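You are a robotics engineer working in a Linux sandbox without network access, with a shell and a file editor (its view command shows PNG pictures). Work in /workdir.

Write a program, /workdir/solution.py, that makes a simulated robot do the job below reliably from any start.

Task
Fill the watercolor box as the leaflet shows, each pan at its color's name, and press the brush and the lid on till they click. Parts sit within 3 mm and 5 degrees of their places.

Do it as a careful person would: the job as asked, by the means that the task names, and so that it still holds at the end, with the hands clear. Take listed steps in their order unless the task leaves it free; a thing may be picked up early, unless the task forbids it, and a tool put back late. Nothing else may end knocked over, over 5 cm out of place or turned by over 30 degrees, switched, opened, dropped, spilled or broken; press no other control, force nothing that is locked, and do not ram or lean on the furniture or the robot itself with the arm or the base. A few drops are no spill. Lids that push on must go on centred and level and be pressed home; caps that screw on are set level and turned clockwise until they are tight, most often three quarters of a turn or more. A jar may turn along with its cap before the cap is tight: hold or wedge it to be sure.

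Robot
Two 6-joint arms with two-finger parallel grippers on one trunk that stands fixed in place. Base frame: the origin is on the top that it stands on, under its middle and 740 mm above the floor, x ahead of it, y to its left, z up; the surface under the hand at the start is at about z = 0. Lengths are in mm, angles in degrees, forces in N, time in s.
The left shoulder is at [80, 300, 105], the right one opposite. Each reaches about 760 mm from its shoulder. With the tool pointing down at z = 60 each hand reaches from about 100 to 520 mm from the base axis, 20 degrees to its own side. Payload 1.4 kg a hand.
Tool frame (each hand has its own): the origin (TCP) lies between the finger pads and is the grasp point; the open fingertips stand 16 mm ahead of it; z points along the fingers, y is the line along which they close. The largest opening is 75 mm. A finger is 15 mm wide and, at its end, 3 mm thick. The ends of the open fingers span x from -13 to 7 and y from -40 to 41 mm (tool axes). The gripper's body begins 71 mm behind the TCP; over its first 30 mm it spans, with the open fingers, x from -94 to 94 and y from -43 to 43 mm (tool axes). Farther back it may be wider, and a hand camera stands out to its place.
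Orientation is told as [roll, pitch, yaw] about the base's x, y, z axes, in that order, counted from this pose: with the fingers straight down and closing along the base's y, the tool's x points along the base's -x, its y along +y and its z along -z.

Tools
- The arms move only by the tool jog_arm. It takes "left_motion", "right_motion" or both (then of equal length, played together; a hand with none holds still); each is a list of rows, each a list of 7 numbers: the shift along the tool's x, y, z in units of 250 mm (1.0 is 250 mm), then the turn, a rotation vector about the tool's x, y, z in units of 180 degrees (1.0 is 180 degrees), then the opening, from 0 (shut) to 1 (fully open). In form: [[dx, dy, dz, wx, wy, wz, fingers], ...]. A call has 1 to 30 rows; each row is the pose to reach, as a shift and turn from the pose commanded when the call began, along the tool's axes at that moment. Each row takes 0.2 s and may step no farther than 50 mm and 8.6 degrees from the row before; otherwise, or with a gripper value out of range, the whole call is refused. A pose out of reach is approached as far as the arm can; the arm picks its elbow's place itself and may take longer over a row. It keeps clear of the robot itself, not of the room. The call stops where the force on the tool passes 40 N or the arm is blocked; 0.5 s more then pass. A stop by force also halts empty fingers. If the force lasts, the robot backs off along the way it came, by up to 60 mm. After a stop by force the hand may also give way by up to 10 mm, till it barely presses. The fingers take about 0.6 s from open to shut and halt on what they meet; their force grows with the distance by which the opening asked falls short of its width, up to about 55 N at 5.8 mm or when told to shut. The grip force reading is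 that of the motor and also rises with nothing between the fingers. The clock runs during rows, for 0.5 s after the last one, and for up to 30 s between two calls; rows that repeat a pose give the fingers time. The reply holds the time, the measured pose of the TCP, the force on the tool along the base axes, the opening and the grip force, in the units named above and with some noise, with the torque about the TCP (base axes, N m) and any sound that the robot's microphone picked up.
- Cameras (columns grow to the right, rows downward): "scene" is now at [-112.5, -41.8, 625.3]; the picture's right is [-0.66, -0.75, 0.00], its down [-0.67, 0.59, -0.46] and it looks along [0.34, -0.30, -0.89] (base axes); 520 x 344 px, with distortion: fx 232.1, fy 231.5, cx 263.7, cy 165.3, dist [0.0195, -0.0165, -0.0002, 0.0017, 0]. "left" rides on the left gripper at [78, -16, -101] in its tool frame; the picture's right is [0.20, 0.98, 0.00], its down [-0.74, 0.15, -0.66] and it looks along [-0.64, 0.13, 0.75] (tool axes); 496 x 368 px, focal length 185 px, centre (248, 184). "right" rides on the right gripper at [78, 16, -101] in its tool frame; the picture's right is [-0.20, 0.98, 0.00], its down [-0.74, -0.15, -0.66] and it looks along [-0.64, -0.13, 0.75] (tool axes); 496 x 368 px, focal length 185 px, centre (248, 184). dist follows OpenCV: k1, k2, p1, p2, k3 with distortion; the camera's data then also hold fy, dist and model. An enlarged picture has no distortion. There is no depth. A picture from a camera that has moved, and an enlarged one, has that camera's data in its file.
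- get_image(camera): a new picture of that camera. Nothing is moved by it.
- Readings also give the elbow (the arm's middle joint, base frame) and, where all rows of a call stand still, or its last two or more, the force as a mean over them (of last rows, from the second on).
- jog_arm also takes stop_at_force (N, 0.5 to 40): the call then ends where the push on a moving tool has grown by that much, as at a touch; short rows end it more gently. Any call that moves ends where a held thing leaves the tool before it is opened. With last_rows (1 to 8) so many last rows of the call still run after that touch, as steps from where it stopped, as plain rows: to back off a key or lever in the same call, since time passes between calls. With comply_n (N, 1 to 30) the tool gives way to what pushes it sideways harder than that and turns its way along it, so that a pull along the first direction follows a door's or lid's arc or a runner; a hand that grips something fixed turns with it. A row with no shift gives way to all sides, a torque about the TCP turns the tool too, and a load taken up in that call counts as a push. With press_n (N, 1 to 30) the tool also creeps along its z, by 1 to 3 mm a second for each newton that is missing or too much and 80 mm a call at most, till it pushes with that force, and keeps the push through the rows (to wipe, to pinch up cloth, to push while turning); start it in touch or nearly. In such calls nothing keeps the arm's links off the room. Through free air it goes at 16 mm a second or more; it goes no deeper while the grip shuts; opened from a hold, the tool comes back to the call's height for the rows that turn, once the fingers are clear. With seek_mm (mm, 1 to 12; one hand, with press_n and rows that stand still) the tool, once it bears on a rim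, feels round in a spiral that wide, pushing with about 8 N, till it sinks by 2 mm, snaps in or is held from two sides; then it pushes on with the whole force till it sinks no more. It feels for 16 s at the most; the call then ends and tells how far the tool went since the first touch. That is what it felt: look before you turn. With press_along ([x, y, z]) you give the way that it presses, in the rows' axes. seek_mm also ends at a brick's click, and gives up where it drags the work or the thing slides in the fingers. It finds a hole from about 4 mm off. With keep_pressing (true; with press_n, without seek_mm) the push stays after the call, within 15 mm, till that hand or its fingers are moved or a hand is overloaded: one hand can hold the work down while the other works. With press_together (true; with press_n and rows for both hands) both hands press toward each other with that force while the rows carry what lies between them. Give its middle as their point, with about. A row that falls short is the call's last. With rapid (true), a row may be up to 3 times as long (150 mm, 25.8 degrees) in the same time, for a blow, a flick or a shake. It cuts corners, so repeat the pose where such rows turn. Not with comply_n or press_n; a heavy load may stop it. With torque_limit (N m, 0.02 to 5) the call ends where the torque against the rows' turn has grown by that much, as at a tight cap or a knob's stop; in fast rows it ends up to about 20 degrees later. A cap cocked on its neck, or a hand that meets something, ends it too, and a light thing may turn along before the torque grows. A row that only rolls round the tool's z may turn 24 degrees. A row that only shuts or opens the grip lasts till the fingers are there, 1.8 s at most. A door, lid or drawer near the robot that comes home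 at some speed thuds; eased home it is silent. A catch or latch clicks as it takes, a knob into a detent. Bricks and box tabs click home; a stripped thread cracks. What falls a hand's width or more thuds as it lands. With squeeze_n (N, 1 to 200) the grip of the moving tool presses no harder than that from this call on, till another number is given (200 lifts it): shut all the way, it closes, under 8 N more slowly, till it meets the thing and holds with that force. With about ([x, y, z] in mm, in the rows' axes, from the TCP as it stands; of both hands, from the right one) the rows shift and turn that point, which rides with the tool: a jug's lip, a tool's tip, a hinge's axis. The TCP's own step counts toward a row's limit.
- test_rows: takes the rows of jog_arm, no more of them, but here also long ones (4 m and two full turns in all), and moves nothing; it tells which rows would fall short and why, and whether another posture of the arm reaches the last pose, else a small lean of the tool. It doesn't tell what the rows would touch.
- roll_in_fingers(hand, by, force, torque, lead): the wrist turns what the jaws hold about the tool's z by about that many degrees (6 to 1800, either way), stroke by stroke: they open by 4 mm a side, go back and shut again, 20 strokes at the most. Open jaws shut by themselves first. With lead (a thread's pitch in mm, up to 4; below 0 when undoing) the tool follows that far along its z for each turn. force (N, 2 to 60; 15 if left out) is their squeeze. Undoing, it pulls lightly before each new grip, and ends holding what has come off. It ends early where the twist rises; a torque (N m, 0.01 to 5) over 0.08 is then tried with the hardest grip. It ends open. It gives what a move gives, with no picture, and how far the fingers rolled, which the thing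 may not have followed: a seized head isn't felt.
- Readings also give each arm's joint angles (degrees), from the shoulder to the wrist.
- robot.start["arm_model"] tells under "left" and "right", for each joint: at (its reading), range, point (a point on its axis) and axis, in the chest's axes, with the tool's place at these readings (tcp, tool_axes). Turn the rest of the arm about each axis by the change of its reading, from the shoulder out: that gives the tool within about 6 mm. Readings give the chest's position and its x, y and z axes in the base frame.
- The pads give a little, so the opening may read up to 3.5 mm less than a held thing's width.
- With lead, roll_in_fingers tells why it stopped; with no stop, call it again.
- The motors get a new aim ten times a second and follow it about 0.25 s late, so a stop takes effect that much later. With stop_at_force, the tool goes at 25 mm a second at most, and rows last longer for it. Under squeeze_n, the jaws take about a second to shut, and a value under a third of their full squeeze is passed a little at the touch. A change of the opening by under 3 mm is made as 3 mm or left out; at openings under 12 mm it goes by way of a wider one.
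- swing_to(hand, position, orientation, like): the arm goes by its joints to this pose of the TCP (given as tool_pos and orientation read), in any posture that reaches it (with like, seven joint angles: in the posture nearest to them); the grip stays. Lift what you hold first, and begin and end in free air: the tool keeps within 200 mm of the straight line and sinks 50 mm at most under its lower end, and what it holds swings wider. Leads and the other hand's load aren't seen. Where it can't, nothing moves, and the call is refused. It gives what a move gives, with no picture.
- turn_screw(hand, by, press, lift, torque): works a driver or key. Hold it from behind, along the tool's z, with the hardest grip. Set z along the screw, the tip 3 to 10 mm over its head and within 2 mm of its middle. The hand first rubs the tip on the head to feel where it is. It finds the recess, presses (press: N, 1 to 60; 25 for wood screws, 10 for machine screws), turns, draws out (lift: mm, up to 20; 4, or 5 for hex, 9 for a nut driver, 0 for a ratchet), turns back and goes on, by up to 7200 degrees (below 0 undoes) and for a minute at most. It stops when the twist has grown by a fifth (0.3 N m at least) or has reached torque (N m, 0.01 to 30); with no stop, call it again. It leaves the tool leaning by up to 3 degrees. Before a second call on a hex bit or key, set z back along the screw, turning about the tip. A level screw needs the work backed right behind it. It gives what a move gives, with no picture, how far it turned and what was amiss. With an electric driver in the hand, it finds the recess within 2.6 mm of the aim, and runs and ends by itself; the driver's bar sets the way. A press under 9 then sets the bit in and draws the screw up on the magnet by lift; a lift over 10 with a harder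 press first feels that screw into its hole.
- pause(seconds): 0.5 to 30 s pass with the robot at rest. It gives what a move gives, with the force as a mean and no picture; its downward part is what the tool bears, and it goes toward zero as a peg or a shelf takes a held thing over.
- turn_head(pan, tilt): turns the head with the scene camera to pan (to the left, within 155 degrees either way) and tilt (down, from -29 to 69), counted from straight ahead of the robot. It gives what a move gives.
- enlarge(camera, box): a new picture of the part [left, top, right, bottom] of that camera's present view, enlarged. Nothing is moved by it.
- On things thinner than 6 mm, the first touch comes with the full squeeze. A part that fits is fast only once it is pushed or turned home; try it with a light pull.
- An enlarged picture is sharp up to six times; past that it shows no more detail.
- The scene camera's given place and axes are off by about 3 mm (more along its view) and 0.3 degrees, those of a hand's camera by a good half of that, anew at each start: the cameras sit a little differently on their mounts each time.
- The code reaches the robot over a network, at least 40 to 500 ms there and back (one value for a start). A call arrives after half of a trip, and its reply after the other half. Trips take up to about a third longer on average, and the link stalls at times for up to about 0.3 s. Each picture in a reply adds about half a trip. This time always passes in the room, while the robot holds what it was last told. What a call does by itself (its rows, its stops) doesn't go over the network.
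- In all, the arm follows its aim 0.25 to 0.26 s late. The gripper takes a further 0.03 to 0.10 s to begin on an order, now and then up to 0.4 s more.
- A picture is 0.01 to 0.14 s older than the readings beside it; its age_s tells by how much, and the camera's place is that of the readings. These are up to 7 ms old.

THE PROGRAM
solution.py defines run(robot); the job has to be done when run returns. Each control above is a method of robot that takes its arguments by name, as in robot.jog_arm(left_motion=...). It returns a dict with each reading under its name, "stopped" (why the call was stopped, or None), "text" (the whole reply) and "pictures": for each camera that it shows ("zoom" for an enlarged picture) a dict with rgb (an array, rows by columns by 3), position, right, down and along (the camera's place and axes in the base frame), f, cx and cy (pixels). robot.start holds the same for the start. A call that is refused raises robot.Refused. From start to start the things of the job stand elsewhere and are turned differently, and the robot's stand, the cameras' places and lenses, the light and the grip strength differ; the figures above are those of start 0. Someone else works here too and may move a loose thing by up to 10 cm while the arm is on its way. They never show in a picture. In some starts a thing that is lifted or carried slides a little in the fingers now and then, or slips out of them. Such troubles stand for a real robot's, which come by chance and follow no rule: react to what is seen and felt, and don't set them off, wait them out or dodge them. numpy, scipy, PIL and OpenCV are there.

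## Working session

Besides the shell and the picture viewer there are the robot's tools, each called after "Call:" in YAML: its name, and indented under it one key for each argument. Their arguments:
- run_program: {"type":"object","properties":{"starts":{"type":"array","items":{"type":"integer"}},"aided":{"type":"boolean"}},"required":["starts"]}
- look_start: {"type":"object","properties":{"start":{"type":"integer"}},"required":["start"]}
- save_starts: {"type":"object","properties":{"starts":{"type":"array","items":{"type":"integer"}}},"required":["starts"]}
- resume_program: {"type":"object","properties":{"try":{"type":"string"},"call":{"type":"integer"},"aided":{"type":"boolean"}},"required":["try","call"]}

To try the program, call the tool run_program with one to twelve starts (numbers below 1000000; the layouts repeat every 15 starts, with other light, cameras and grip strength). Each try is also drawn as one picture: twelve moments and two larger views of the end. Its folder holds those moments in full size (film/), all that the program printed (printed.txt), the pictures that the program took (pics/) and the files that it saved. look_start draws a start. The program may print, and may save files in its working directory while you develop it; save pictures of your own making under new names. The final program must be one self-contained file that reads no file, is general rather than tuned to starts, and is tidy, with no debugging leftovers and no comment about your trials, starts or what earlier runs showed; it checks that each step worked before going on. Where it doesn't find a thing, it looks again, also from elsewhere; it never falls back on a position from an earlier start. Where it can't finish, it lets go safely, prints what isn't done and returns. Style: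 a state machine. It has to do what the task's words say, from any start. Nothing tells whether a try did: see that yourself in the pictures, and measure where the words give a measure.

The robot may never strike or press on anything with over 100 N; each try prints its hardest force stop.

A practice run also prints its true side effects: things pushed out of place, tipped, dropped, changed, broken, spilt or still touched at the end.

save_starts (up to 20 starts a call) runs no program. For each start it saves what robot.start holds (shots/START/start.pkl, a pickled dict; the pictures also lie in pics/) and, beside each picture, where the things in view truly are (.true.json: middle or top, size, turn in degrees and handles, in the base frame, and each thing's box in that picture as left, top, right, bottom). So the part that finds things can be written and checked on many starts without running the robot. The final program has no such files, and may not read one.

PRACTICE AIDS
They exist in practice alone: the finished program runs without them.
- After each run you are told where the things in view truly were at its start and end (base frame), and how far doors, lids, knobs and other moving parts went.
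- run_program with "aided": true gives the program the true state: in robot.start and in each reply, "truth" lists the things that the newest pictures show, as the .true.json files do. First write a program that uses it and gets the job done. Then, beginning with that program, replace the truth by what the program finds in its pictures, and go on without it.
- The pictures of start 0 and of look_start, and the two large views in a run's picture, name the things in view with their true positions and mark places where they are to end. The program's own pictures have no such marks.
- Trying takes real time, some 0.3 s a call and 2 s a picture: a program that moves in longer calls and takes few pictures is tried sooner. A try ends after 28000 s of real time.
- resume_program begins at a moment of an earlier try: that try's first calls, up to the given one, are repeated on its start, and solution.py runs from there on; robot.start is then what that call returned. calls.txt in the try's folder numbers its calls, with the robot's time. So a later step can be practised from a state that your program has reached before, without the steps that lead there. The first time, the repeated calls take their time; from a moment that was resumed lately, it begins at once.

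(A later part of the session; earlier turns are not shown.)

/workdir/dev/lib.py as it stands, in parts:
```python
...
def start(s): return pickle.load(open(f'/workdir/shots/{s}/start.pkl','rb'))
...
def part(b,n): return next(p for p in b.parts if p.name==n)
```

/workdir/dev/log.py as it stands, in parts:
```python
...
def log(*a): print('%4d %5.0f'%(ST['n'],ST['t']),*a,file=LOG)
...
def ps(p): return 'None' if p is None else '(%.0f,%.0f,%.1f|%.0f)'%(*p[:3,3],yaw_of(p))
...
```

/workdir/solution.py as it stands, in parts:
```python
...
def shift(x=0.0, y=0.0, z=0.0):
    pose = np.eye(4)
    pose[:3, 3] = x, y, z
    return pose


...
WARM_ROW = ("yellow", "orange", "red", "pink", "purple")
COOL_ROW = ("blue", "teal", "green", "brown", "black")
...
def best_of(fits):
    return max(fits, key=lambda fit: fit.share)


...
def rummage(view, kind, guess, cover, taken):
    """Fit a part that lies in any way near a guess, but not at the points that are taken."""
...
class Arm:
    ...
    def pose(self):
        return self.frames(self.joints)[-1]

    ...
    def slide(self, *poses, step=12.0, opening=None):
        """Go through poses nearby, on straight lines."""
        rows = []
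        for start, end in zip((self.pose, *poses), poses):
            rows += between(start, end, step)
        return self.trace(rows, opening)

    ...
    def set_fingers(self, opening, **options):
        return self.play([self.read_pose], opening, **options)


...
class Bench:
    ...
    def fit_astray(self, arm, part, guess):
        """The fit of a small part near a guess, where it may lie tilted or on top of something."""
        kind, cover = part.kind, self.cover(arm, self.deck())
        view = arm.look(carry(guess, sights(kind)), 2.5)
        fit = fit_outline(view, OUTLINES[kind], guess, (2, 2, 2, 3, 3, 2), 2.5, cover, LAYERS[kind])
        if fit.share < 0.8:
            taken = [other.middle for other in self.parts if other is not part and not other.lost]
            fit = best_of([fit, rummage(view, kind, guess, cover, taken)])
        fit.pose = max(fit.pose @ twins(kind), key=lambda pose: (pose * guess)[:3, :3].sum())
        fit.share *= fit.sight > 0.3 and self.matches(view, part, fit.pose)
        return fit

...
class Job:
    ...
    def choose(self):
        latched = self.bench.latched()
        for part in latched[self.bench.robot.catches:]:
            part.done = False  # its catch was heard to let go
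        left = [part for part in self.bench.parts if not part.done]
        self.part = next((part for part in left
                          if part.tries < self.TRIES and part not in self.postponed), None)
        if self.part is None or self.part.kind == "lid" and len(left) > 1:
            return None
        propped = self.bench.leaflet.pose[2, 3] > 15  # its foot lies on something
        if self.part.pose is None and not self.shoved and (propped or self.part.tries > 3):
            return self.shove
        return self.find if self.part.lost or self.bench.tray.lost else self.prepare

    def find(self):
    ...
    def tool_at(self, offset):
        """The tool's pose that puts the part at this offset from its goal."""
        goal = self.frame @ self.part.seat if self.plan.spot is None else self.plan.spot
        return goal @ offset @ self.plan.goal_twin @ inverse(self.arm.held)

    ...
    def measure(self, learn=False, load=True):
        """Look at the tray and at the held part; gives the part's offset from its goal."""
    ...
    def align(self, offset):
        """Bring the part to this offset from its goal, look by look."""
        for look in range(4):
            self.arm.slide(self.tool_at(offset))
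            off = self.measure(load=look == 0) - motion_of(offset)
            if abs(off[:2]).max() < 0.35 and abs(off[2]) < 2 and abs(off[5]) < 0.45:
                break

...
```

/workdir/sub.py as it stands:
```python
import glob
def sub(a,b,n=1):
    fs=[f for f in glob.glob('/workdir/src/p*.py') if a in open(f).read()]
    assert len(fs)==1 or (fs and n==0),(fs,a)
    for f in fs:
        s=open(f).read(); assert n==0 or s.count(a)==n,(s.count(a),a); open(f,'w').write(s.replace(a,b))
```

View /workdir/pics/a.png

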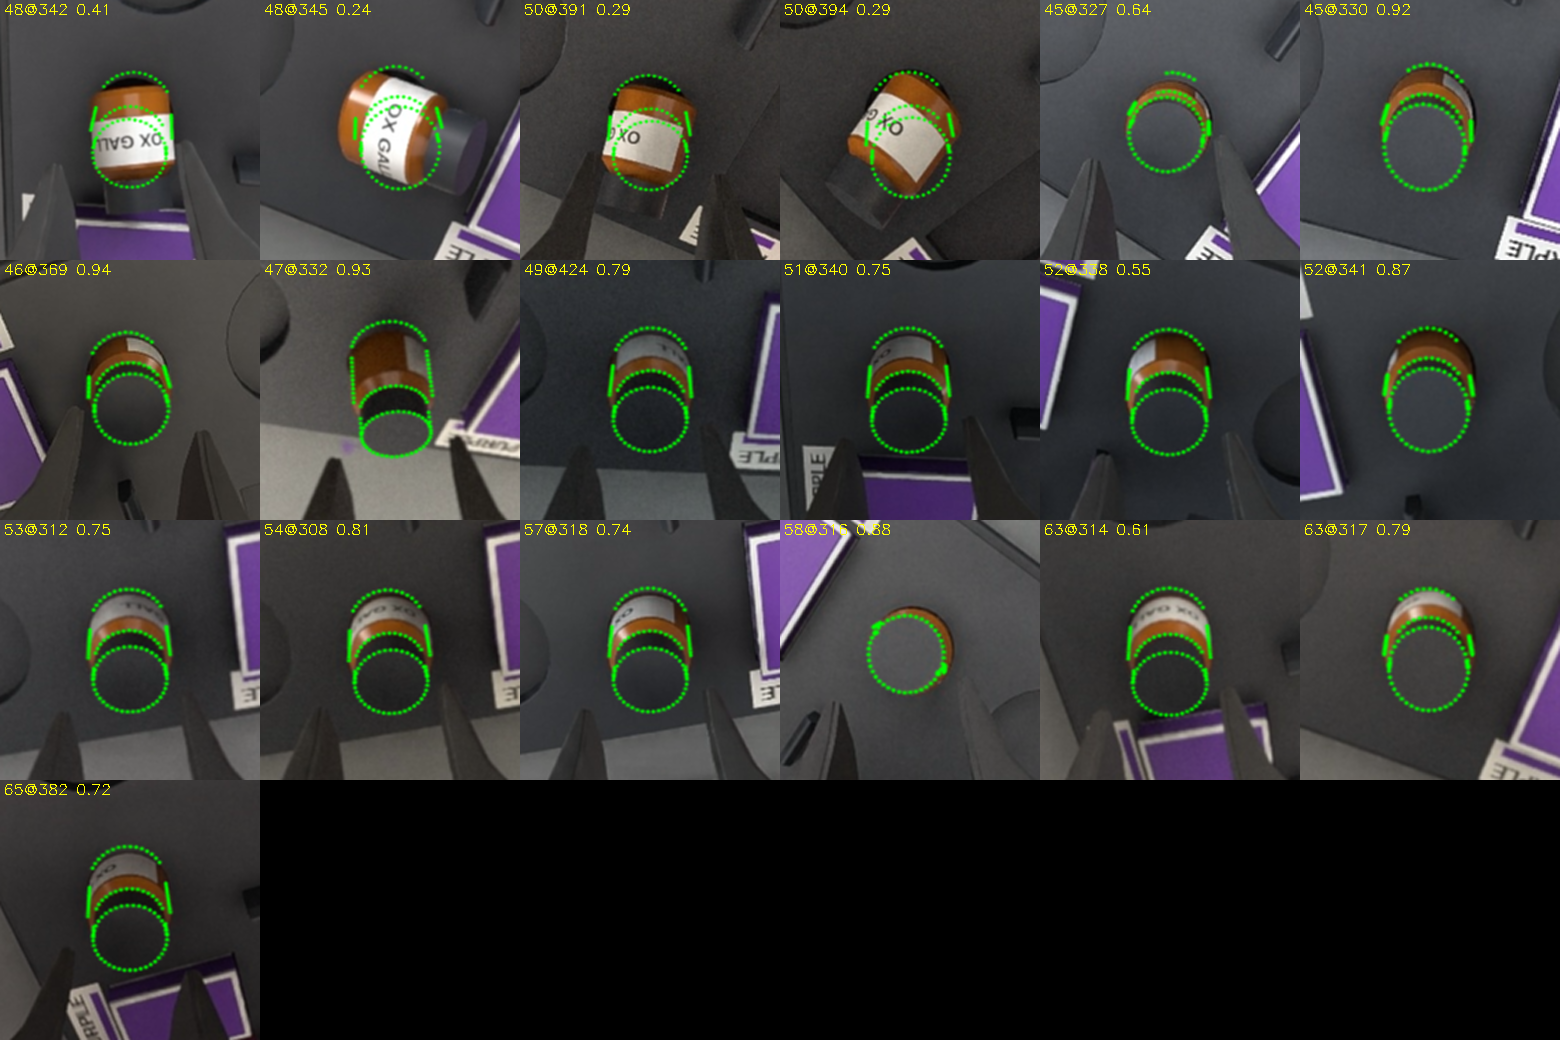

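```bash
cd /workdir/dev; python3 v8.py cup 045 041_start31 | cut -c1-170
```

```text
041_start31 563 tray 0.69 direct 0.46/0.83 [ 1.4  0.2  1.5 -3.7 -1.6  0. ] False |  0.47 [ 1.3 -0.1  1.8 -3.3 -1.4  0. ] [-0.5 -0. ['[-0.5 -0.5 -0.2]'] ['tilt 11']
041_start31 566 tray 0.60 direct 0.36/0.81 [-0.   1.1 -0.7 -1.9 -0.9  0.1] True |  0.37 [ 1.3  0.3  2.1 -2.5 -1.6  0.2] [-0.5 -0. ['[-0.5 -0.5 -0.2]'] ['tilt 11']
045_start45 387 tray 0.85 direct 0.84/0.85 [ 0.2 -0.7  0.1 -0.6  0.3  1.2] True |  0.83 [ 0.2 -0.7  0.  -0.6  0.3  1.1] [ 0.  -1. ['[ 0.  -1.  -0.2]'] ['tilt 0']
045_start46 465 tray 0.74 direct 0.83/0.85 [ 0.  -0.1 -0.3  0.1  0.   0.8] True |  0.83 [ 0.1 -0.1 -0.1  0.  -0.1  0.8] [-0.7  0. ['[-0.7  0.9 -0.2]'] ['tilt 0']
045_start47 384 tray 0.40 direct 0.73/0.83 [ 2.1 -1.2  0.9 -0.8 -0.8 -0.3] True |  0.72 [ 2.  -1.3  1.  -0.8 -0.7  1.6] [ 0.1  0. ['[ 0.1  0.8 -0.2]'] ['tilt 0']
045_start49 476 tray 0.79 direct 0.74/0.85 [ 0.3  0.3  0.3 -0.3 -0.4  0.1] True |  0.76 [  0.4  -1.6  17.5 -61.6   0.    1.1] [ 0 ['[ 0.4  0.1 -0.2]'] ['tilt 0']
045_start49 479 tray 0.90 direct 0.86/0.84 [-0.3 -0.5  0.5 -0.4 -0.3 -0.2] True |  0.87 [-0.4 -0.3  0.3 -0.5 -0.3 -0.3] [ 0.4  0. ['[ 0.4  0.1 -0.2]'] ['tilt 0']
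045_start51 397 tray 0.65 direct 0.92/0.81 [-0.1  0.1 -1.3  0.3  0.5  0. ] True |  0.93 [-0.   0.1 -1.1  0.   0.3 -0. ] [ 0.2  0. ['[ 0.2  0.2 -0.2]'] ['tilt 0']
045_start52 395 tray 0.53 direct 0.49/0.81 [ 1.8 -2.4 -1.6 -2.2 -4.  -0. ] False |  0.81 [ 0.7  0.1 -0.7  0.2 -0.4  0.2] [ 0.7  0. ['[ 0.7  0.  -0.2]'] ['tilt 0']
045_start53 379 tray 0.53 direct 0.72/0.83 [ 0.2 -1.4  0.8 -3.8 -0.5 -0.7] True |  0.73 [ 0.1 -1.4  0.9 -3.8 -0.4 -0.7] [-0.5  0. ['[-0.5  0.7 -0.2]'] ['tilt 3']
045_start54 360 tray 0.71 direct 0.81/0.85 [ 0.2 -0.4  0.5  0.1 -0.1  0.5] True |  0.88 [ 0.2 -0.6  0.5  0.  -0.1  7.4] [ 0.1 -0. ['[ 0.1 -0.4 -0.2]'] ['tilt 0']
045_start57 399 tray 0.93 direct 0.81/0.86 [-0.  -1.1  0.3 -0.5 -0.1  0. ] True |  0.81 [-0.  -1.1  0.1 -0.5 -0.1  0. ] [-0.5  0. ['[-0.5  0.2 -0.2]'] ['tilt 0']
045_start58 381 tray 0.74 direct 0.88/0.85 [ 0.   0.3 -0.5  0.6  0.5 -0.5] True |  0.86 [-0.   0.4 -0.8  0.3  0.4 -0.5] [ 0.1 -0. ['[ 0.1 -0.1 -0.2]'] ['tilt 0']
045_start63 371 tray 0.63 direct 0.89/0.85 [-0.2 -0.   0.2 -0.8  0.2 -0.3] True |  0.90 [-0.2 -0.2  0.4 -0.5  0.2 -0.2] [-1.2 -0. ['[-1.2 -0.1 -0.2]'] ['tilt 0']
045_start65 435 tray 0.52 direct 0.32/0.85 [ 0.9  2.6  1.1 -2.2 -0.7 -0.6] False |  0.86 [ 0.5  0.3 -0.7 -0.1 -0.1 -0.1] [ 0.8 -0. ['[ 0.8 -0.1 -0.2]'] ['tilt 0']
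```

View /workdir/pics/a.png

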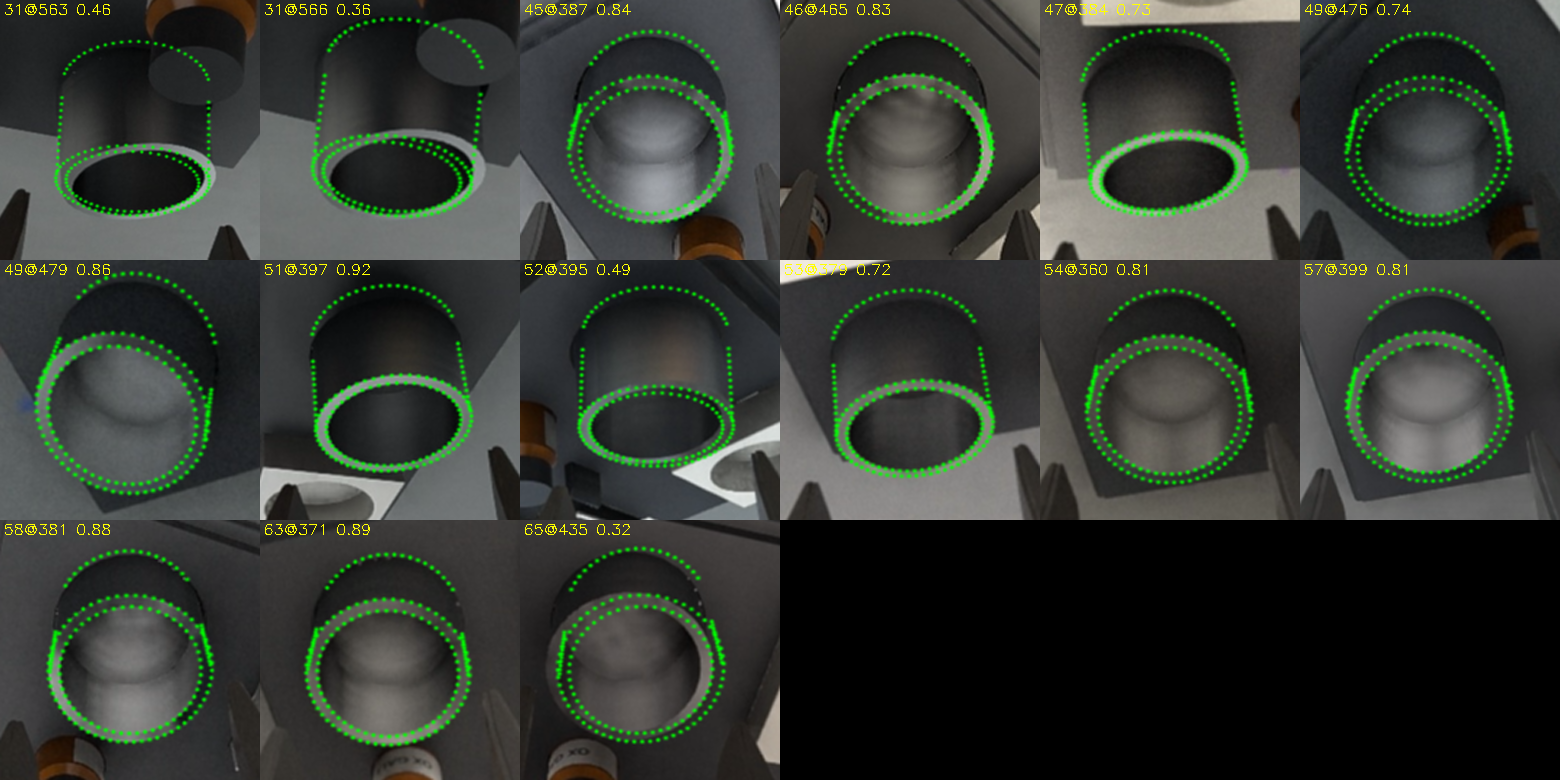

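```bash
cd /workdir; PYTHONPATH=. python3 - <<'EOF'
from sub import sub
sub('''            fit = best_of([fit, rummage(view, kind, guess, cover, taken)])
''','''            elsewhere = rummage(view, kind, guess, cover, taken)
            fit = elsewhere if elsewhere.share > fit.share + 0.13 else fit
''')
sub('''        propped = self.bench.leaflet.pose[2, 3] > 15  # its foot lies on something
        if self.part.pose is None and not self.shoved and (propped or self.part.tries > 3):
            return self.shove
        return self.find if self.part.lost or self.bench.tray.lost else self.prepare
''','''        if self.bench.tray.lost:
            return self.find
        propped = self.bench.leaflet.pose[2, 3] > 15  # its foot lies on something
        if self.part.pose is None and not self.shoved and (propped or self.part.tries > 3):
            return self.shove
        return self.find if self.part.lost else self.prepare
''')
EOF
cat dev/mk.py; cat > dev/faults.py <<'EOF'
def SETUP(job):
    rng=np.random.default_rng(int(abs(sum(job.bench.robot.start['left_tool_pos']))*1000+abs(sum(job.bench.robot.start['right_tool_pos']))*77)%100000)
    rim={str(rng.choice(WARM_ROW+COOL_ROW)),str(rng.choice(['dish','cup','dish','cup','vial']))}
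    drop={str(rng.choice(COOL_ROW))} if rng.random()<0.4 else set()
    tamp=[rng.random()<0.6]
    log('FAULTS',rim,drop,tamp)
    insert,press,carry_=job.insert,job.press,job.carry
    def bad_insert():
        if job.part.name not in rim: return insert()
        rim.discard(job.part.name); a=rng.uniform(0,2*np.pi); r=rng.uniform(2.5,5); off=shift(r*np.cos(a),r*np.sin(a))
        log('  FAULT rim',job.part.name,off[:2,3])
        job.align(shift(z=8)@off); job.arm.slide(job.tool_at(shift(z=4.5)@off)); job.measure()
        return job.release
    def bad_carry():
        if job.part.name in drop:
            drop.discard(job.part.name); arm=job.arm; job.frame=job.bench.tray.pose
            follow=arm.follow
            def f(way,opening=None):
                del arm.follow; k=int(rng.integers(1,len(way)))
                follow(way[:k]); log('  FAULT drop',job.part.name,ps(arm.load_pose)); arm.set_fingers(arm.width+6); arm.set_fingers(0); follow(way[k:])
            arm.follow=f
        return carry_()
    def bad_press(tool,force):
        if tamp[0] and job.part.kind=='brush' and job.arm.load is not None: log('  FAULT no press'); return
        return press(tool,force)
    job.insert,job.press,job.carry=bad_insert,bad_press,bad_carry
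EOF
cd dev; python3 mk.py log.py faults.py; tail -5 ../solution.py
```

```text
import sys,glob,pickle
def extra(f):
    if ':' in f:
        r,n=f.split(':'); return 'STATE=%r'%pickle.dumps(pickle.load(open(f'/workdir/runs/{r}/states.pkl','rb'))[int(n)])
    return open('/workdir/dev/'+f).read()
parts=[open(f).read() for f in sorted(glob.glob('/workdir/src/p*.py'))]+[extra(f) for f in sys.argv[1:]]
open('/workdir/solution.py','w').write('\n\n\n'.join(p.strip('\n') for p in parts)+'\n')
compile(open('/workdir/solution.py').read(),'solution.py','exec')
        return carry_()
    def bad_press(tool,force):
        if tamp[0] and job.part.kind=='brush' and job.arm.load is not None: log('  FAULT no press'); return
        return press(tool,force)
    job.insert,job.press,job.carry=bad_insert,bad_press,bad_carry
```

Call:
run_program:
  starts: [55,56,59,60,61,62,64,66,67,80,78,70]
  aided: true

```text
start 55: the program ran to its end; ended at 978 s after 770 calls; force stops 0; side effects: none; picture: runs/046_start55/film.png
truly, at the start (base frame, mm): watercolor tray middle [457.0, -87.0, 14.0], turned -108.0 degrees; yellow paint pan middle [191.0, -163.0, 7.0], turned -118.0 degrees; orange paint pan middle [185.0, -268.0, 7.0], turned 166.0 degrees; red paint pan middle [67.0, 121.0, 7.0], turned 161.0 degrees; pink paint pan middle [79.0, -27.0, 7.0], turned -107.0 degrees; purple paint pan middle [53.0, -152.0, 7.0], turned -33.0 degrees; blue paint pan middle [301.0, 85.0, 7.0], turned -42.0 degrees; teal paint pan middle [243.0, 144.0, 7.0], turned 31.0 degrees; green paint pan middle [207.0, -6.0, 7.0], turned -3.0 degrees; brown paint pan middle [279.0, -102.0, 7.0], turned -76.0 degrees; black paint pan middle [122.0, 114.0, 7.0], turned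 -152.0 degrees; amber vial middle [358.0, 113.0, 15.0], turned -35.0 degrees; steel water cup middle [271.0, -18.0, 14.0], turned -121.0 degrees; square mixing dish middle [197.0, 232.0, 9.0], turned 154.0 degrees; clear lid middle [752.0, 42.0, 30.0], turned 7.0 degrees; leaflet middle [588.0, 252.0, 143.0], turned 10.0 degrees
truly, at the end (base frame, mm): watercolor tray middle [242.0, -10.0, 14.0], turned -111.0 degrees; yellow paint pan middle [307.0, 74.0, 15.0], turned -111.0 degrees; orange paint pan middle [297.0, 47.0, 15.0], turned 69.0 degrees; red paint pan middle [287.0, 19.0, 15.0], turned -111.0 degrees; pink paint pan middle [277.0, -8.0, 15.0], turned 69.0 degrees; purple paint pan middle [266.0, -35.0, 15.0], turned -111.0 degrees; blue paint pan middle [249.0, 96.0, 15.0], turned -111.0 degrees; teal paint pan middle [239.0, 69.0, 15.0], turned -111.0 degrees; green paint pan middle [229.0, 42.0, 15.0], turned 69.0 degrees; brown paint pan middle [219.0, 14.0, 15.0], turned -111.0 degrees; black paint pan middle [208.0, -12.0, 15.0], turned -111.0 degrees; amber vial middle [256.0, -72.0, 23.0], turned -86.0 degrees; steel water cup middle [236.0, -113.0, 22.0], turned -135.0 degrees; square mixing dish middle [180.0, -89.0, 17.0], turned 160.0 degrees; travel brush middle [255.0, 23.0, 23.0], turned -111.0 degrees; clear lid middle [242.0, -10.0, 38.0], turned 69.0 degrees
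pink: it does not show in the fingers
purple: it does not sit in its place
green: the fingers do not hold it
dish: the fingers did not get down beside it
cup: it does not sit in its place
The box is filled and closed.
real 1651 sim 978

start 56: the program ran to its end; ended at 524 s after 525 calls; force stops 0; side effects: none; picture: runs/046_start56/film.png
truly, at the start (base frame, mm): watercolor tray middle [256.0, -292.0, 14.0], turned -86.0 degrees; yellow paint pan middle [227.0, -57.0, 7.0], turned 153.0 degrees; orange paint pan middle [82.0, -42.0, 7.0], turned 38.0 degrees; red paint pan middle [400.0, 115.0, 7.0], turned -55.0 degrees; pink paint pan middle [256.0, 31.0, 7.0], turned 140.0 degrees; purple paint pan middle [129.0, 75.0, 7.0], turned 88.0 degrees; blue paint pan middle [439.0, -167.0, 7.0], turned -82.0 degrees; teal paint pan middle [377.0, -110.0, 7.0], turned -92.0 degrees; green paint pan middle [315.0, -97.0, 7.0], turned 73.0 degrees; brown paint pan middle [87.0, -144.0, 7.0], turned 121.0 degrees; black paint pan middle [491.0, -84.0, 7.0], turned -80.0 degrees; amber vial middle [173.0, -460.0, 15.0], turned 103.0 degrees; steel water cup middle [390.0, -296.0, 14.0], turned -65.0 degrees; square mixing dish middle [434.0, -13.0, 9.0], turned 170.0 degrees; travel brush middle [399.0, -409.0, 17.0], turned -62.0 degrees; clear lid middle [161.0, -663.0, 30.0], turned -24.0 degrees
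truly, at the end (base frame, mm): watercolor tray middle [256.0, -292.0, 14.0], turned -86.0 degrees; yellow paint pan middle [280.0, -188.0, 15.0], turned 94.0 degrees; orange paint pan middle [282.0, -217.0, 15.0], turned 95.0 degrees; red paint pan middle [284.0, -246.0, 15.0], turned -86.0 degrees; pink paint pan middle [286.0, -275.0, 15.0], turned 94.0 degrees; purple paint pan middle [288.0, -303.0, 15.0], turned 94.0 degrees; blue paint pan middle [217.0, -193.0, 15.0], turned 94.0 degrees; teal paint pan middle [220.0, -222.0, 15.0], turned -85.0 degrees; green paint pan middle [222.0, -250.0, 15.0], turned 94.0 degrees; brown paint pan middle [224.0, -279.0, 15.0], turned 94.0 degrees; black paint pan middle [227.0, -308.0, 15.0], turned -86.0 degrees; amber vial middle [296.0, -342.0, 23.0], turned 62.0 degrees; steel water cup middle [295.0, -388.0, 22.0], turned 44.0 degrees; square mixing dish middle [233.0, -390.0, 17.0], turned -86.0 degrees; travel brush middle [254.0, -256.0, 23.0], turned -86.0 degrees; clear lid middle [256.0, -292.0, 38.0], turned 94.0 degrees
blue: it does not sit in its place
green: the fingers do not hold it
green: it is not where it was
dish: it does not sit in its place
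The box is filled and closed.
real 966 sim 524

start 59: the program ran to its end; ended at 688 s after 482 calls; force stops 0; side effects: none; picture: runs/046_start59/film.png
truly, at the start (base frame, mm): watercolor tray middle [276.0, -325.0, 14.0], turned -97.0 degrees; yellow paint pan middle [244.0, -25.0, 7.0], turned 89.0 degrees; orange paint pan middle [147.0, -43.0, 7.0], turned 152.0 degrees; red paint pan middle [409.0, 19.0, 7.0], turned 0.0 degrees; pink paint pan middle [357.0, 34.0, 7.0], turned -94.0 degrees; purple paint pan middle [226.0, 53.0, 7.0], turned 133.0 degrees; blue paint pan middle [405.0, -215.0, 7.0], turned 176.0 degrees; teal paint pan middle [306.0, -49.0, 7.0], turned -87.0 degrees; green paint pan middle [297.0, -141.0, 7.0], turned -97.0 degrees; brown paint pan middle [214.0, -144.0, 7.0], turned -172.0 degrees; black paint pan middle [437.0, -122.0, 7.0], turned -104.0 degrees; amber vial middle [440.0, -441.0, 15.0], turned 124.0 degrees; steel water cup middle [128.0, -163.0, 14.0], turned -53.0 degrees; square mixing dish middle [441.0, -52.0, 9.0], turned 68.0 degrees; travel brush middle [406.0, -336.0, 17.0], turned -81.0 degrees; clear lid middle [301.0, -596.0, 30.0], turned -169.0 degrees
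truly, at the end (base frame, mm): watercolor tray middle [276.0, -325.0, 14.0], turned -97.0 degrees; yellow paint pan middle [320.0, -228.0, 15.0], turned -97.0 degrees; orange paint pan middle [315.0, -257.0, 15.0], turned 83.0 degrees; red paint pan middle [312.0, -285.0, 15.0], turned -97.0 degrees; pink paint pan middle [308.0, -314.0, 15.0], turned -97.0 degrees; purple paint pan middle [305.0, -344.0, 15.0], turned -97.0 degrees; blue paint pan middle [258.0, -220.0, 15.0], turned 83.0 degrees; teal paint pan middle [255.0, -249.0, 15.0], turned -97.0 degrees; green paint pan middle [251.0, -277.0, 15.0], turned 83.0 degrees; brown paint pan middle [247.0, -307.0, 15.0], turned 83.0 degrees; black paint pan middle [243.0, -335.0, 15.0], turned -97.0 degrees; amber vial middle [303.0, -383.0, 23.0], turned -123.0 degrees; steel water cup middle [293.0, -428.0, 22.0], turned -60.0 degrees; square mixing dish middle [234.0, -416.0, 17.0], turned 173.0 degrees; travel brush middle [280.0, -290.0, 23.0], turned -97.0 degrees; clear lid middle [276.0, -325.0, 38.0], turned 82.0 degrees
blue: it does not sit in its place
dish: it does not sit in its place
The box is filled and closed.
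real 1192 sim 688

start 60: the program ran to its end; ended at 880 s after 657 calls; force stops 0; side effects: none; picture: runs/046_start60/film.png
truly, at the start (base frame, mm): watercolor tray middle [293.0, -309.0, 14.0], turned -90.0 degrees; yellow paint pan middle [185.0, 10.0, 7.0], turned -116.0 degrees; orange paint pan middle [109.0, -27.0, 7.0], turned -58.0 degrees; red paint pan middle [260.0, -6.0, 7.0], turned 47.0 degrees; pink paint pan middle [267.0, 71.0, 7.0], turned 133.0 degrees; purple paint pan middle [109.0, 43.0, 7.0], turned 160.0 degrees; blue paint pan middle [439.0, -116.0, 7.0], turned -81.0 degrees; teal paint pan middle [318.0, -84.0, 7.0], turned -160.0 degrees; green paint pan middle [189.0, -204.0, 7.0], turned 171.0 degrees; brown paint pan middle [224.0, -95.0, 7.0], turned 74.0 degrees; black paint pan middle [372.0, -134.0, 7.0], turned -128.0 degrees; amber vial middle [147.0, -271.0, 15.0], turned 74.0 degrees; steel water cup middle [432.0, -270.0, 14.0], turned -76.0 degrees; square mixing dish middle [419.0, 50.0, 9.0], turned -57.0 degrees; travel brush middle [430.0, -419.0, 17.0], turned -75.0 degrees; clear lid middle [208.0, -689.0, 30.0], turned 37.0 degrees
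truly, at the end (base frame, mm): watercolor tray middle [293.0, -309.0, 14.0], turned -90.0 degrees; yellow paint pan middle [324.0, -207.0, 15.0], turned 90.0 degrees; orange paint pan middle [323.0, -236.0, 15.0], turned -90.0 degrees; red paint pan middle [324.0, -265.0, 15.0], turned 90.0 degrees; pink paint pan middle [324.0, -294.0, 15.0], turned 90.0 degrees; purple paint pan middle [324.0, -323.0, 15.0], turned -90.0 degrees; blue paint pan middle [262.0, -207.0, 15.0], turned 90.0 degrees; teal paint pan middle [262.0, -235.0, 15.0], turned 90.0 degrees; green paint pan middle [262.0, -265.0, 15.0], turned -90.0 degrees; brown paint pan middle [262.0, -294.0, 15.0], turned -90.0 degrees; black paint pan middle [262.0, -323.0, 15.0], turned -90.0 degrees; amber vial middle [333.0, -362.0, 23.0], turned 110.0 degrees; steel water cup middle [324.0, -407.0, 22.0], turned -105.0 degrees; square mixing dish middle [264.0, -404.0, 17.0], turned -90.0 degrees; travel brush middle [293.0, -273.0, 23.0], turned -90.0 degrees; clear lid middle [208.0, -689.0, 30.0], turned 37.0 degrees
brown: it does not sit in its place
vial: it does not sit in its place
vial: it, or the tray, is nowhere to be seen
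vial: it, or the tray, is nowhere to be seen
vial: it, or the tray, is nowhere to be seen
Not done: vial, lid
real 1441 sim 880

start 61: the program ran to its end; ended at 1038 s after 762 calls; force stops 0; side effects: none; picture: runs/046_start61/film.png
truly, at the start (base frame, mm): watercolor tray middle [533.0, 147.0, 14.0], turned -15.0 degrees; yellow paint pan middle [248.0, 9.0, 7.0], turned 32.0 degrees; orange paint pan middle [467.0, -32.0, 7.0], turned 101.0 degrees; red paint pan middle [98.0, 9.0, 7.0], turned 53.0 degrees; pink paint pan middle [295.0, -72.0, 7.0], turned -159.0 degrees; purple paint pan middle [327.0, -157.0, 7.0], turned 27.0 degrees; blue paint pan middle [213.0, 189.0, 7.0], turned 10.0 degrees; teal paint pan middle [263.0, 118.0, 7.0], turned 28.0 degrees; green paint pan middle [298.0, 66.0, 7.0], turned -28.0 degrees; brown paint pan middle [368.0, 61.0, 7.0], turned 154.0 degrees; black paint pan middle [135.0, 199.0, 7.0], turned -26.0 degrees; amber vial middle [526.0, 386.0, 15.0], turned 61.0 degrees; steel water cup middle [292.0, 225.0, 14.0], turned -165.0 degrees; square mixing dish middle [109.0, 130.0, 9.0], turned -3.0 degrees; travel brush middle [385.0, 310.0, 17.0], turned 68.0 degrees; clear lid middle [697.0, 395.0, 30.0], turned 143.0 degrees
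truly, at the end (base frame, mm): watercolor tray middle [255.0, -44.0, 14.0], turned -10.0 degrees; yellow paint pan middle [160.0, 5.0, 15.0], turned -10.0 degrees; orange paint pan middle [188.0, 0.0, 15.0], turned 170.0 degrees; red paint pan middle [217.0, -6.0, 15.0], turned -10.0 degrees; pink paint pan middle [245.0, -10.0, 15.0], turned 170.0 degrees; purple paint pan middle [274.0, -15.0, 15.0], turned 170.0 degrees; blue paint pan middle [149.0, -56.0, 15.0], turned 170.0 degrees; teal paint pan middle [177.0, -61.0, 15.0], turned 170.0 degrees; green paint pan middle [200.0, -45.0, 32.0], turned 83.0 degrees; brown paint pan middle [235.0, -72.0, 15.0], turned 169.0 degrees; black paint pan middle [263.0, -77.0, 15.0], turned -10.0 degrees; amber vial middle [314.0, -18.0, 23.0], turned -148.0 degrees; steel water cup middle [358.0, -30.0, 22.0], turned -55.0 degrees; square mixing dish middle [344.0, -90.0, 17.0], turned -100.0 degrees; travel brush middle [186.0, 62.0, 5.0], turned -5.0 degrees; clear lid middle [697.0, 395.0, 30.0], turned 143.0 degrees
red: it is not where it was
green: the fingers do not hold it
green: it, or the tray, is nowhere to be seen
green: it, or the tray, is nowhere to be seen
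green: it, or the tray, is nowhere to be seen
vial: it does not sit in its place
brush: the tray does not show
brush: the tray does not show
Not done: green, brush, lid
real 1790 sim 1038

start 62: the program ran to its end; ended at 750 s after 596 calls; force stops 0; side effects: none; picture: runs/046_start62/film.png
truly, at the start (base frame, mm): watercolor tray middle [485.0, -132.0, 14.0], turned -109.0 degrees; yellow paint pan middle [235.0, -24.0, 7.0], turned -7.0 degrees; orange paint pan middle [328.0, -46.0, 7.0], turned 171.0 degrees; red paint pan middle [123.0, -8.0, 7.0], turned -13.0 degrees; pink paint pan middle [208.0, 88.0, 7.0], turned 2.0 degrees; purple paint pan middle [89.0, -90.0, 7.0], turned -86.0 degrees; blue paint pan middle [436.0, 77.0, 7.0], turned -9.0 degrees; teal paint pan middle [338.0, 113.0, 7.0], turned -14.0 degrees; green paint pan middle [338.0, 41.0, 7.0], turned -179.0 degrees; brown paint pan middle [282.0, -152.0, 7.0], turned -16.0 degrees; black paint pan middle [183.0, -22.0, 7.0], turned -10.0 degrees; amber vial middle [199.0, 209.0, 15.0], turned -163.0 degrees; steel water cup middle [435.0, 134.0, 14.0], turned 83.0 degrees; square mixing dish middle [250.0, 278.0, 9.0], turned 98.0 degrees; travel brush middle [566.0, 114.0, 17.0], turned 23.0 degrees; clear lid middle [796.0, -121.0, 30.0], turned 50.0 degrees
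truly, at the end (base frame, mm): watercolor tray middle [244.0, -14.0, 14.0], turned -112.0 degrees; yellow paint pan middle [311.0, 68.0, 15.0], turned 68.0 degrees; orange paint pan middle [300.0, 41.0, 15.0], turned 68.0 degrees; red paint pan middle [289.0, 14.0, 15.0], turned 68.0 degrees; pink paint pan middle [278.0, -13.0, 15.0], turned -112.0 degrees; purple paint pan middle [267.0, -39.0, 15.0], turned -112.0 degrees; blue paint pan middle [254.0, 91.0, 15.0], turned 68.0 degrees; teal paint pan middle [243.0, 65.0, 15.0], turned -112.0 degrees; green paint pan middle [232.0, 38.0, 15.0], turned -112.0 degrees; brown paint pan middle [221.0, 11.0, 15.0], turned -112.0 degrees; black paint pan middle [209.0, -15.0, 15.0], turned 68.0 degrees; amber vial middle [256.0, -76.0, 23.0], turned 130.0 degrees; steel water cup middle [235.0, -117.0, 22.0], turned 33.0 degrees; square mixing dish middle [180.0, -92.0, 17.0], turned -22.0 degrees; travel brush middle [257.0, 19.0, 23.0], turned -112.0 degrees; clear lid middle [244.0, -14.0, 38.0], turned 68.0 degrees
purple: it does not sit in its place
brown: the fingers do not hold it
The box is filled and closed.
real 1314 sim 750

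start 64: the program ran to its end; ended at 763 s after 558 calls; force stops 0; side effects: none; picture: runs/046_start64/film.png
truly, at the start (base frame, mm): watercolor tray middle [503.0, -43.0, 14.0], turned 3.0 degrees; yellow paint pan middle [261.0, 21.0, 7.0], turned 17.0 degrees; orange paint pan middle [255.0, -67.0, 7.0], turned -18.0 degrees; red paint pan middle [92.0, 121.0, 7.0], turned -107.0 degrees; pink paint pan middle [166.0, 50.0, 7.0], turned 99.0 degrees; purple paint pan middle [213.0, -175.0, 7.0], turned 117.0 degrees; blue paint pan middle [377.0, 112.0, 7.0], turned -41.0 degrees; teal paint pan middle [298.0, 92.0, 7.0], turned 89.0 degrees; green paint pan middle [321.0, -53.0, 7.0], turned -34.0 degrees; brown paint pan middle [334.0, -215.0, 7.0], turned -112.0 degrees; black paint pan middle [316.0, 41.0, 7.0], turned -18.0 degrees; amber vial middle [285.0, 137.0, 15.0], turned 15.0 degrees; steel water cup middle [420.0, -163.0, 14.0], turned -75.0 degrees; square mixing dish middle [105.0, -48.0, 9.0], turned 77.0 degrees; travel brush middle [605.0, 118.0, 17.0], turned -29.0 degrees; clear lid middle [785.0, -20.0, 30.0], turned 83.0 degrees
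truly, at the end (base frame, mm): watercolor tray middle [295.0, 14.0, 14.0], turned 3.0 degrees; yellow paint pan middle [192.0, 40.0, 15.0], turned 3.0 degrees; orange paint pan middle [221.0, 42.0, 15.0], turned 3.0 degrees; red paint pan middle [250.0, 43.0, 15.0], turned 3.0 degrees; pink paint pan middle [279.0, 44.0, 15.0], turned 3.0 degrees; purple paint pan middle [308.0, 46.0, 15.0], turned 3.0 degrees; blue paint pan middle [195.0, -22.0, 15.0], turned 3.0 degrees; teal paint pan middle [224.0, -20.0, 15.0], turned 3.0 degrees; green paint pan middle [253.0, -19.0, 15.0], turned 3.0 degrees; brown paint pan middle [282.0, -17.0, 15.0], turned -177.0 degrees; black paint pan middle [311.0, -16.0, 15.0], turned 3.0 degrees; amber vial middle [346.0, 52.0, 23.0], turned -12.0 degrees; steel water cup middle [393.0, 50.0, 22.0], turned -11.0 degrees; square mixing dish middle [393.0, -11.0, 17.0], turned -177.0 degrees; travel brush middle [260.0, 12.0, 22.0], turned 3.0 degrees; clear lid middle [785.0, -20.0, 30.0], turned 83.0 degrees
pink: it does not sit in its place
teal: the fingers do not hold it
blue: the right arm does not reach there
dish: it does not sit in its place
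brush: the right arm does not reach there
Not done: brush, lid
real 1269 sim 763

start 66: the program ran to its end; ended at 577 s after 500 calls; force stops 0; side effects: none; picture: runs/046_start66/film.png
truly, at the start (base frame, mm): watercolor tray middle [508.0, -145.0, 14.0], turned 74.0 degrees; yellow paint pan middle [254.0, 7.0, 7.0], turned -137.0 degrees; orange paint pan middle [243.0, -83.0, 7.0], turned -20.0 degrees; red paint pan middle [167.0, 90.0, 7.0], turned 95.0 degrees; pink paint pan middle [92.0, 24.0, 7.0], turned 81.0 degrees; purple paint pan middle [242.0, -137.0, 7.0], turned 76.0 degrees; blue paint pan middle [343.0, 133.0, 7.0], turned -59.0 degrees; teal paint pan middle [340.0, 66.0, 7.0], turned -6.0 degrees; green paint pan middle [346.0, -34.0, 7.0], turned -20.0 degrees; brown paint pan middle [317.0, -138.0, 7.0], turned -63.0 degrees; black paint pan middle [193.0, 17.0, 7.0], turned 10.0 degrees; amber vial middle [182.0, -144.0, 15.0], turned -66.0 degrees; steel water cup middle [409.0, 110.0, 14.0], turned -33.0 degrees; square mixing dish middle [239.0, 149.0, 9.0], turned 10.0 degrees; travel brush middle [534.0, 63.0, 17.0], turned 1.0 degrees; clear lid middle [785.0, -134.0, 30.0], turned -142.0 degrees
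truly, at the end (base frame, mm): watercolor tray middle [423.0, -254.0, 14.0], turned 76.0 degrees; yellow paint pan middle [368.0, -345.0, 15.0], turned 76.0 degrees; orange paint pan middle [376.0, -316.0, 18.0], turned -104.0 degrees; red paint pan middle [382.0, -289.0, 15.0], turned 76.0 degrees; pink paint pan middle [389.0, -261.0, 15.0], turned 76.0 degrees; purple paint pan middle [396.0, -233.0, 15.0], turned 76.0 degrees; blue paint pan middle [428.0, -360.0, 15.0], turned 76.0 degrees; teal paint pan middle [435.0, -332.0, 15.0], turned -104.0 degrees; green paint pan middle [442.0, -304.0, 15.0], turned -104.0 degrees; brown paint pan middle [449.0, -276.0, 15.0], turned -104.0 degrees; black paint pan middle [457.0, -247.0, 15.0], turned 76.0 degrees; amber vial middle [402.0, -194.0, 23.0], turned 145.0 degrees; steel water cup middle [416.0, -150.0, 22.0], turned -36.0 degrees; square mixing dish middle [475.0, -168.0, 17.0], turned -104.0 degrees; travel brush middle [414.0, -289.0, 23.0], turned 76.0 degrees; clear lid middle [785.0, -134.0, 30.0], turned -142.0 degrees
orange: the tray does not show
orange: it does not sit in its place
cup: it does not sit in its place
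Not done: orange, lid
real 1051 sim 577

start 67: the program ran to its end; ended at 733 s after 601 calls; force stops 0; side effects: none; picture: runs/046_start67/film.png
truly, at the start (base frame, mm): watercolor tray middle [523.0, -121.0, 14.0], turned 143.0 degrees; yellow paint pan middle [376.0, 64.0, 7.0], turned 63.0 degrees; orange paint pan middle [234.0, -151.0, 7.0], turned -157.0 degrees; red paint pan middle [167.0, 48.0, 7.0], turned -19.0 degrees; pink paint pan middle [103.0, -20.0, 7.0], turned -11.0 degrees; purple paint pan middle [179.0, -262.0, 7.0], turned -75.0 degrees; blue paint pan middle [347.0, 121.0, 7.0], turned 167.0 degrees; teal paint pan middle [219.0, 57.0, 7.0], turned -28.0 degrees; green paint pan middle [313.0, 46.0, 7.0], turned -6.0 degrees; brown paint pan middle [341.0, -29.0, 7.0], turned 95.0 degrees; black paint pan middle [208.0, -20.0, 7.0], turned -34.0 degrees; amber vial middle [273.0, -14.0, 15.0], turned -178.0 degrees; steel water cup middle [464.0, 87.0, 14.0], turned 91.0 degrees; square mixing dish middle [267.0, 239.0, 9.0], turned -10.0 degrees; travel brush middle [576.0, 102.0, 17.0], turned -30.0 degrees; clear lid middle [776.0, 21.0, 30.0], turned 86.0 degrees
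truly, at the end (base frame, mm): watercolor tray middle [228.0, -17.0, 14.0], turned 147.0 degrees; yellow paint pan middle [296.0, -99.0, 15.0], turned -33.0 degrees; orange paint pan middle [272.0, -83.0, 15.0], turned 147.0 degrees; red paint pan middle [248.0, -67.0, 15.0], turned -33.0 degrees; pink paint pan middle [224.0, -51.0, 15.0], turned -33.0 degrees; purple paint pan middle [199.0, -36.0, 15.0], turned -33.0 degrees; blue paint pan middle [330.0, -47.0, 15.0], turned 147.0 degrees; teal paint pan middle [306.0, -31.0, 15.0], turned -33.0 degrees; green paint pan middle [281.0, -15.0, 15.0], turned -33.0 degrees; brown paint pan middle [257.0, 0.0, 15.0], turned 147.0 degrees; black paint pan middle [233.0, 16.0, 15.0], turned -33.0 degrees; amber vial middle [165.0, -18.0, 23.0], turned 123.0 degrees; steel water cup middle [128.0, 10.0, 22.0], turned 60.0 degrees; square mixing dish middle [164.0, 59.0, 17.0], turned -33.0 degrees; travel brush middle [258.0, -37.0, 23.0], turned 147.0 degrees; clear lid middle [228.0, -17.0, 38.0], turned 147.0 degrees
orange: it does not sit in its place
brown: it is not where it was
dish: it does not sit in its place
The box is filled and closed.
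real 1354 sim 733

start 80: the program ran to its end; ended at 592 s after 569 calls; force stops 0; side effects: none; picture: runs/046_start80/film.png
truly, at the start (base frame, mm): watercolor tray middle [211.0, 64.0, 14.0], turned -158.0 degrees; yellow paint pan middle [339.0, 223.0, 7.0], turned -7.0 degrees; orange paint pan middle [218.0, 371.0, 7.0], turned 156.0 degrees; red paint pan middle [308.0, 387.0, 7.0], turned 105.0 degrees; pink paint pan middle [261.0, 457.0, 7.0], turned 29.0 degrees; blue paint pan middle [316.0, 323.0, 7.0], turned -86.0 degrees; teal paint pan middle [423.0, 301.0, 7.0], turned 67.0 degrees; green paint pan middle [270.0, 261.0, 7.0], turned -51.0 degrees; brown paint pan middle [127.0, 225.0, 7.0], turned -71.0 degrees; black paint pan middle [413.0, 368.0, 7.0], turned -86.0 degrees; amber vial middle [468.0, 375.0, 15.0], turned 102.0 degrees; steel water cup middle [377.0, 487.0, 14.0], turned 119.0 degrees; square mixing dish middle [437.0, 168.0, 9.0], turned -157.0 degrees; travel brush middle [449.0, 35.0, 17.0], turned -92.0 degrees; clear lid middle [255.0, -251.0, 30.0], turned 86.0 degrees; wine can middle [510.0, -475.0, 48.0], turned 90.0 degrees
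truly, at the end (base frame, mm): watercolor tray middle [212.0, 63.0, 14.0], turned -157.0 degrees; yellow paint pan middle [318.0, 75.0, 15.0], turned -157.0 degrees; orange paint pan middle [291.0, 63.0, 15.0], turned 23.0 degrees; red paint pan middle [265.0, 52.0, 15.0], turned 24.0 degrees; pink paint pan middle [238.0, 40.0, 15.0], turned -157.0 degrees; purple paint pan middle [212.0, 29.0, 15.0], turned 23.0 degrees; blue paint pan middle [293.0, 131.0, 15.0], turned 23.0 degrees; teal paint pan middle [267.0, 120.0, 15.0], turned 23.0 degrees; green paint pan middle [240.0, 108.0, 15.0], turned 24.0 degrees; brown paint pan middle [213.0, 97.0, 15.0], turned -157.0 degrees; black paint pan middle [187.0, 86.0, 15.0], turned -156.0 degrees; amber vial middle [178.0, 10.0, 23.0], turned -85.0 degrees; steel water cup middle [134.0, -5.0, 22.0], turned 9.0 degrees; square mixing dish middle [112.0, 53.0, 17.0], turned -67.0 degrees; travel brush middle [245.0, 77.0, 23.0], turned -157.0 degrees; clear lid middle [212.0, 63.0, 38.0], turned 23.0 degrees
pink: it does not sit in its place
yellow: it is not where it was
purple: the fingers did not get down beside it
teal: the fingers do not hold it
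The box is filled and closed.
real 1141 sim 592

start 78: the program ran to its end; ended at 696 s after 550 calls; force stops 0; side effects: none; picture: runs/046_start78/film.png
truly, at the start (base frame, mm): watercolor tray middle [239.0, -251.0, 14.0], turned -84.0 degrees; yellow paint pan middle [277.0, 25.0, 7.0], turned -158.0 degrees; orange paint pan middle [199.0, -62.0, 7.0], turned 176.0 degrees; red paint pan middle [385.0, 115.0, 7.0], turned 82.0 degrees; pink paint pan middle [109.0, 100.0, 7.0], turned -164.0 degrees; purple paint pan middle [171.0, 134.0, 7.0], turned -14.0 degrees; blue paint pan middle [435.0, -63.0, 7.0], turned -100.0 degrees; teal paint pan middle [336.0, -9.0, 7.0], turned -88.0 degrees; green paint pan middle [267.0, -58.0, 7.0], turned -100.0 degrees; brown paint pan middle [38.0, -114.0, 7.0], turned 83.0 degrees; black paint pan middle [420.0, 2.0, 7.0], turned 151.0 degrees; amber vial middle [92.0, -52.0, 15.0], turned -75.0 degrees; steel water cup middle [414.0, -133.0, 14.0], turned 164.0 degrees; square mixing dish middle [483.0, 35.0, 9.0], turned 108.0 degrees; travel brush middle [404.0, -401.0, 17.0], turned -84.0 degrees; clear lid middle [253.0, -592.0, 30.0], turned 90.0 degrees
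truly, at the end (base frame, mm): watercolor tray middle [239.0, -251.0, 14.0], turned -84.0 degrees; yellow paint pan middle [258.0, -146.0, 15.0], turned 97.0 degrees; orange paint pan middle [261.0, -174.0, 15.0], turned 96.0 degrees; red paint pan middle [265.0, -204.0, 15.0], turned 97.0 degrees; pink paint pan middle [268.0, -232.0, 15.0], turned 96.0 degrees; purple paint pan middle [272.0, -261.0, 15.0], turned 96.0 degrees; blue paint pan middle [196.0, -153.0, 15.0], turned -84.0 degrees; teal paint pan middle [200.0, -182.0, 15.0], turned -83.0 degrees; green paint pan middle [203.0, -210.0, 15.0], turned -84.0 degrees; brown paint pan middle [206.0, -240.0, 15.0], turned 97.0 degrees; black paint pan middle [209.0, -268.0, 15.0], turned 97.0 degrees; amber vial middle [280.0, -300.0, 23.0], turned -38.0 degrees; steel water cup middle [281.0, -346.0, 22.0], turned 142.0 degrees; square mixing dish middle [220.0, -350.0, 17.0], turned 6.0 degrees; travel brush middle [235.0, -215.0, 23.0], turned -83.0 degrees; clear lid middle [239.0, -251.0, 38.0], turned -84.0 degrees
orange: it does not sit in its place
red: it does not go into its pocket
lid: the fingers do not hold it
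The box is filled and closed.
real 1224 sim 696

start 70: the program ran to its end; ended at 1001 s after 703 calls; force stops 0; side effects: none; picture: runs/046_start70/film.png
truly, at the start (base frame, mm): watercolor tray middle [457.0, -87.0, 14.0], turned -108.0 degrees; yellow paint pan middle [191.0, -163.0, 7.0], turned -118.0 degrees; orange paint pan middle [185.0, -268.0, 7.0], turned 166.0 degrees; red paint pan middle [67.0, 121.0, 7.0], turned 161.0 degrees; pink paint pan middle [79.0, -27.0, 7.0], turned -107.0 degrees; purple paint pan middle [53.0, -152.0, 7.0], turned -33.0 degrees; blue paint pan middle [301.0, 85.0, 7.0], turned -42.0 degrees; teal paint pan middle [243.0, 144.0, 7.0], turned 31.0 degrees; green paint pan middle [207.0, -6.0, 7.0], turned -3.0 degrees; brown paint pan middle [279.0, -102.0, 7.0], turned -76.0 degrees; black paint pan middle [122.0, 114.0, 7.0], turned -152.0 degrees; amber vial middle [358.0, 113.0, 15.0], turned -35.0 degrees; steel water cup middle [271.0, -18.0, 14.0], turned -121.0 degrees; square mixing dish middle [197.0, 232.0, 9.0], turned 154.0 degrees; clear lid middle [752.0, 42.0, 30.0], turned 7.0 degrees; leaflet middle [588.0, 252.0, 143.0], turned 10.0 degrees
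truly, at the end (base frame, mm): watercolor tray middle [243.0, -18.0, 14.0], turned -111.0 degrees; yellow paint pan middle [309.0, 66.0, 15.0], turned -111.0 degrees; orange paint pan middle [298.0, 39.0, 15.0], turned 69.0 degrees; red paint pan middle [288.0, 12.0, 15.0], turned -111.0 degrees; pink paint pan middle [278.0, -16.0, 15.0], turned 69.0 degrees; purple paint pan middle [267.0, -43.0, 15.0], turned -111.0 degrees; blue paint pan middle [251.0, 89.0, 15.0], turned -111.0 degrees; teal paint pan middle [241.0, 61.0, 15.0], turned -111.0 degrees; green paint pan middle [230.0, 34.0, 15.0], turned 69.0 degrees; brown paint pan middle [220.0, 7.0, 15.0], turned -111.0 degrees; black paint pan middle [209.0, -20.0, 15.0], turned -111.0 degrees; amber vial middle [257.0, -80.0, 23.0], turned -86.0 degrees; steel water cup middle [237.0, -121.0, 22.0], turned 26.0 degrees; square mixing dish middle [181.0, -97.0, 17.0], turned 69.0 degrees; travel brush middle [256.0, 16.0, 23.0], turned -111.0 degrees; clear lid middle [243.0, -18.0, 38.0], turned 69.0 degrees
purple: it does not sit in its place
dish: it does not sit in its place
The box is filled and closed.
real 1696 sim 1001
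```

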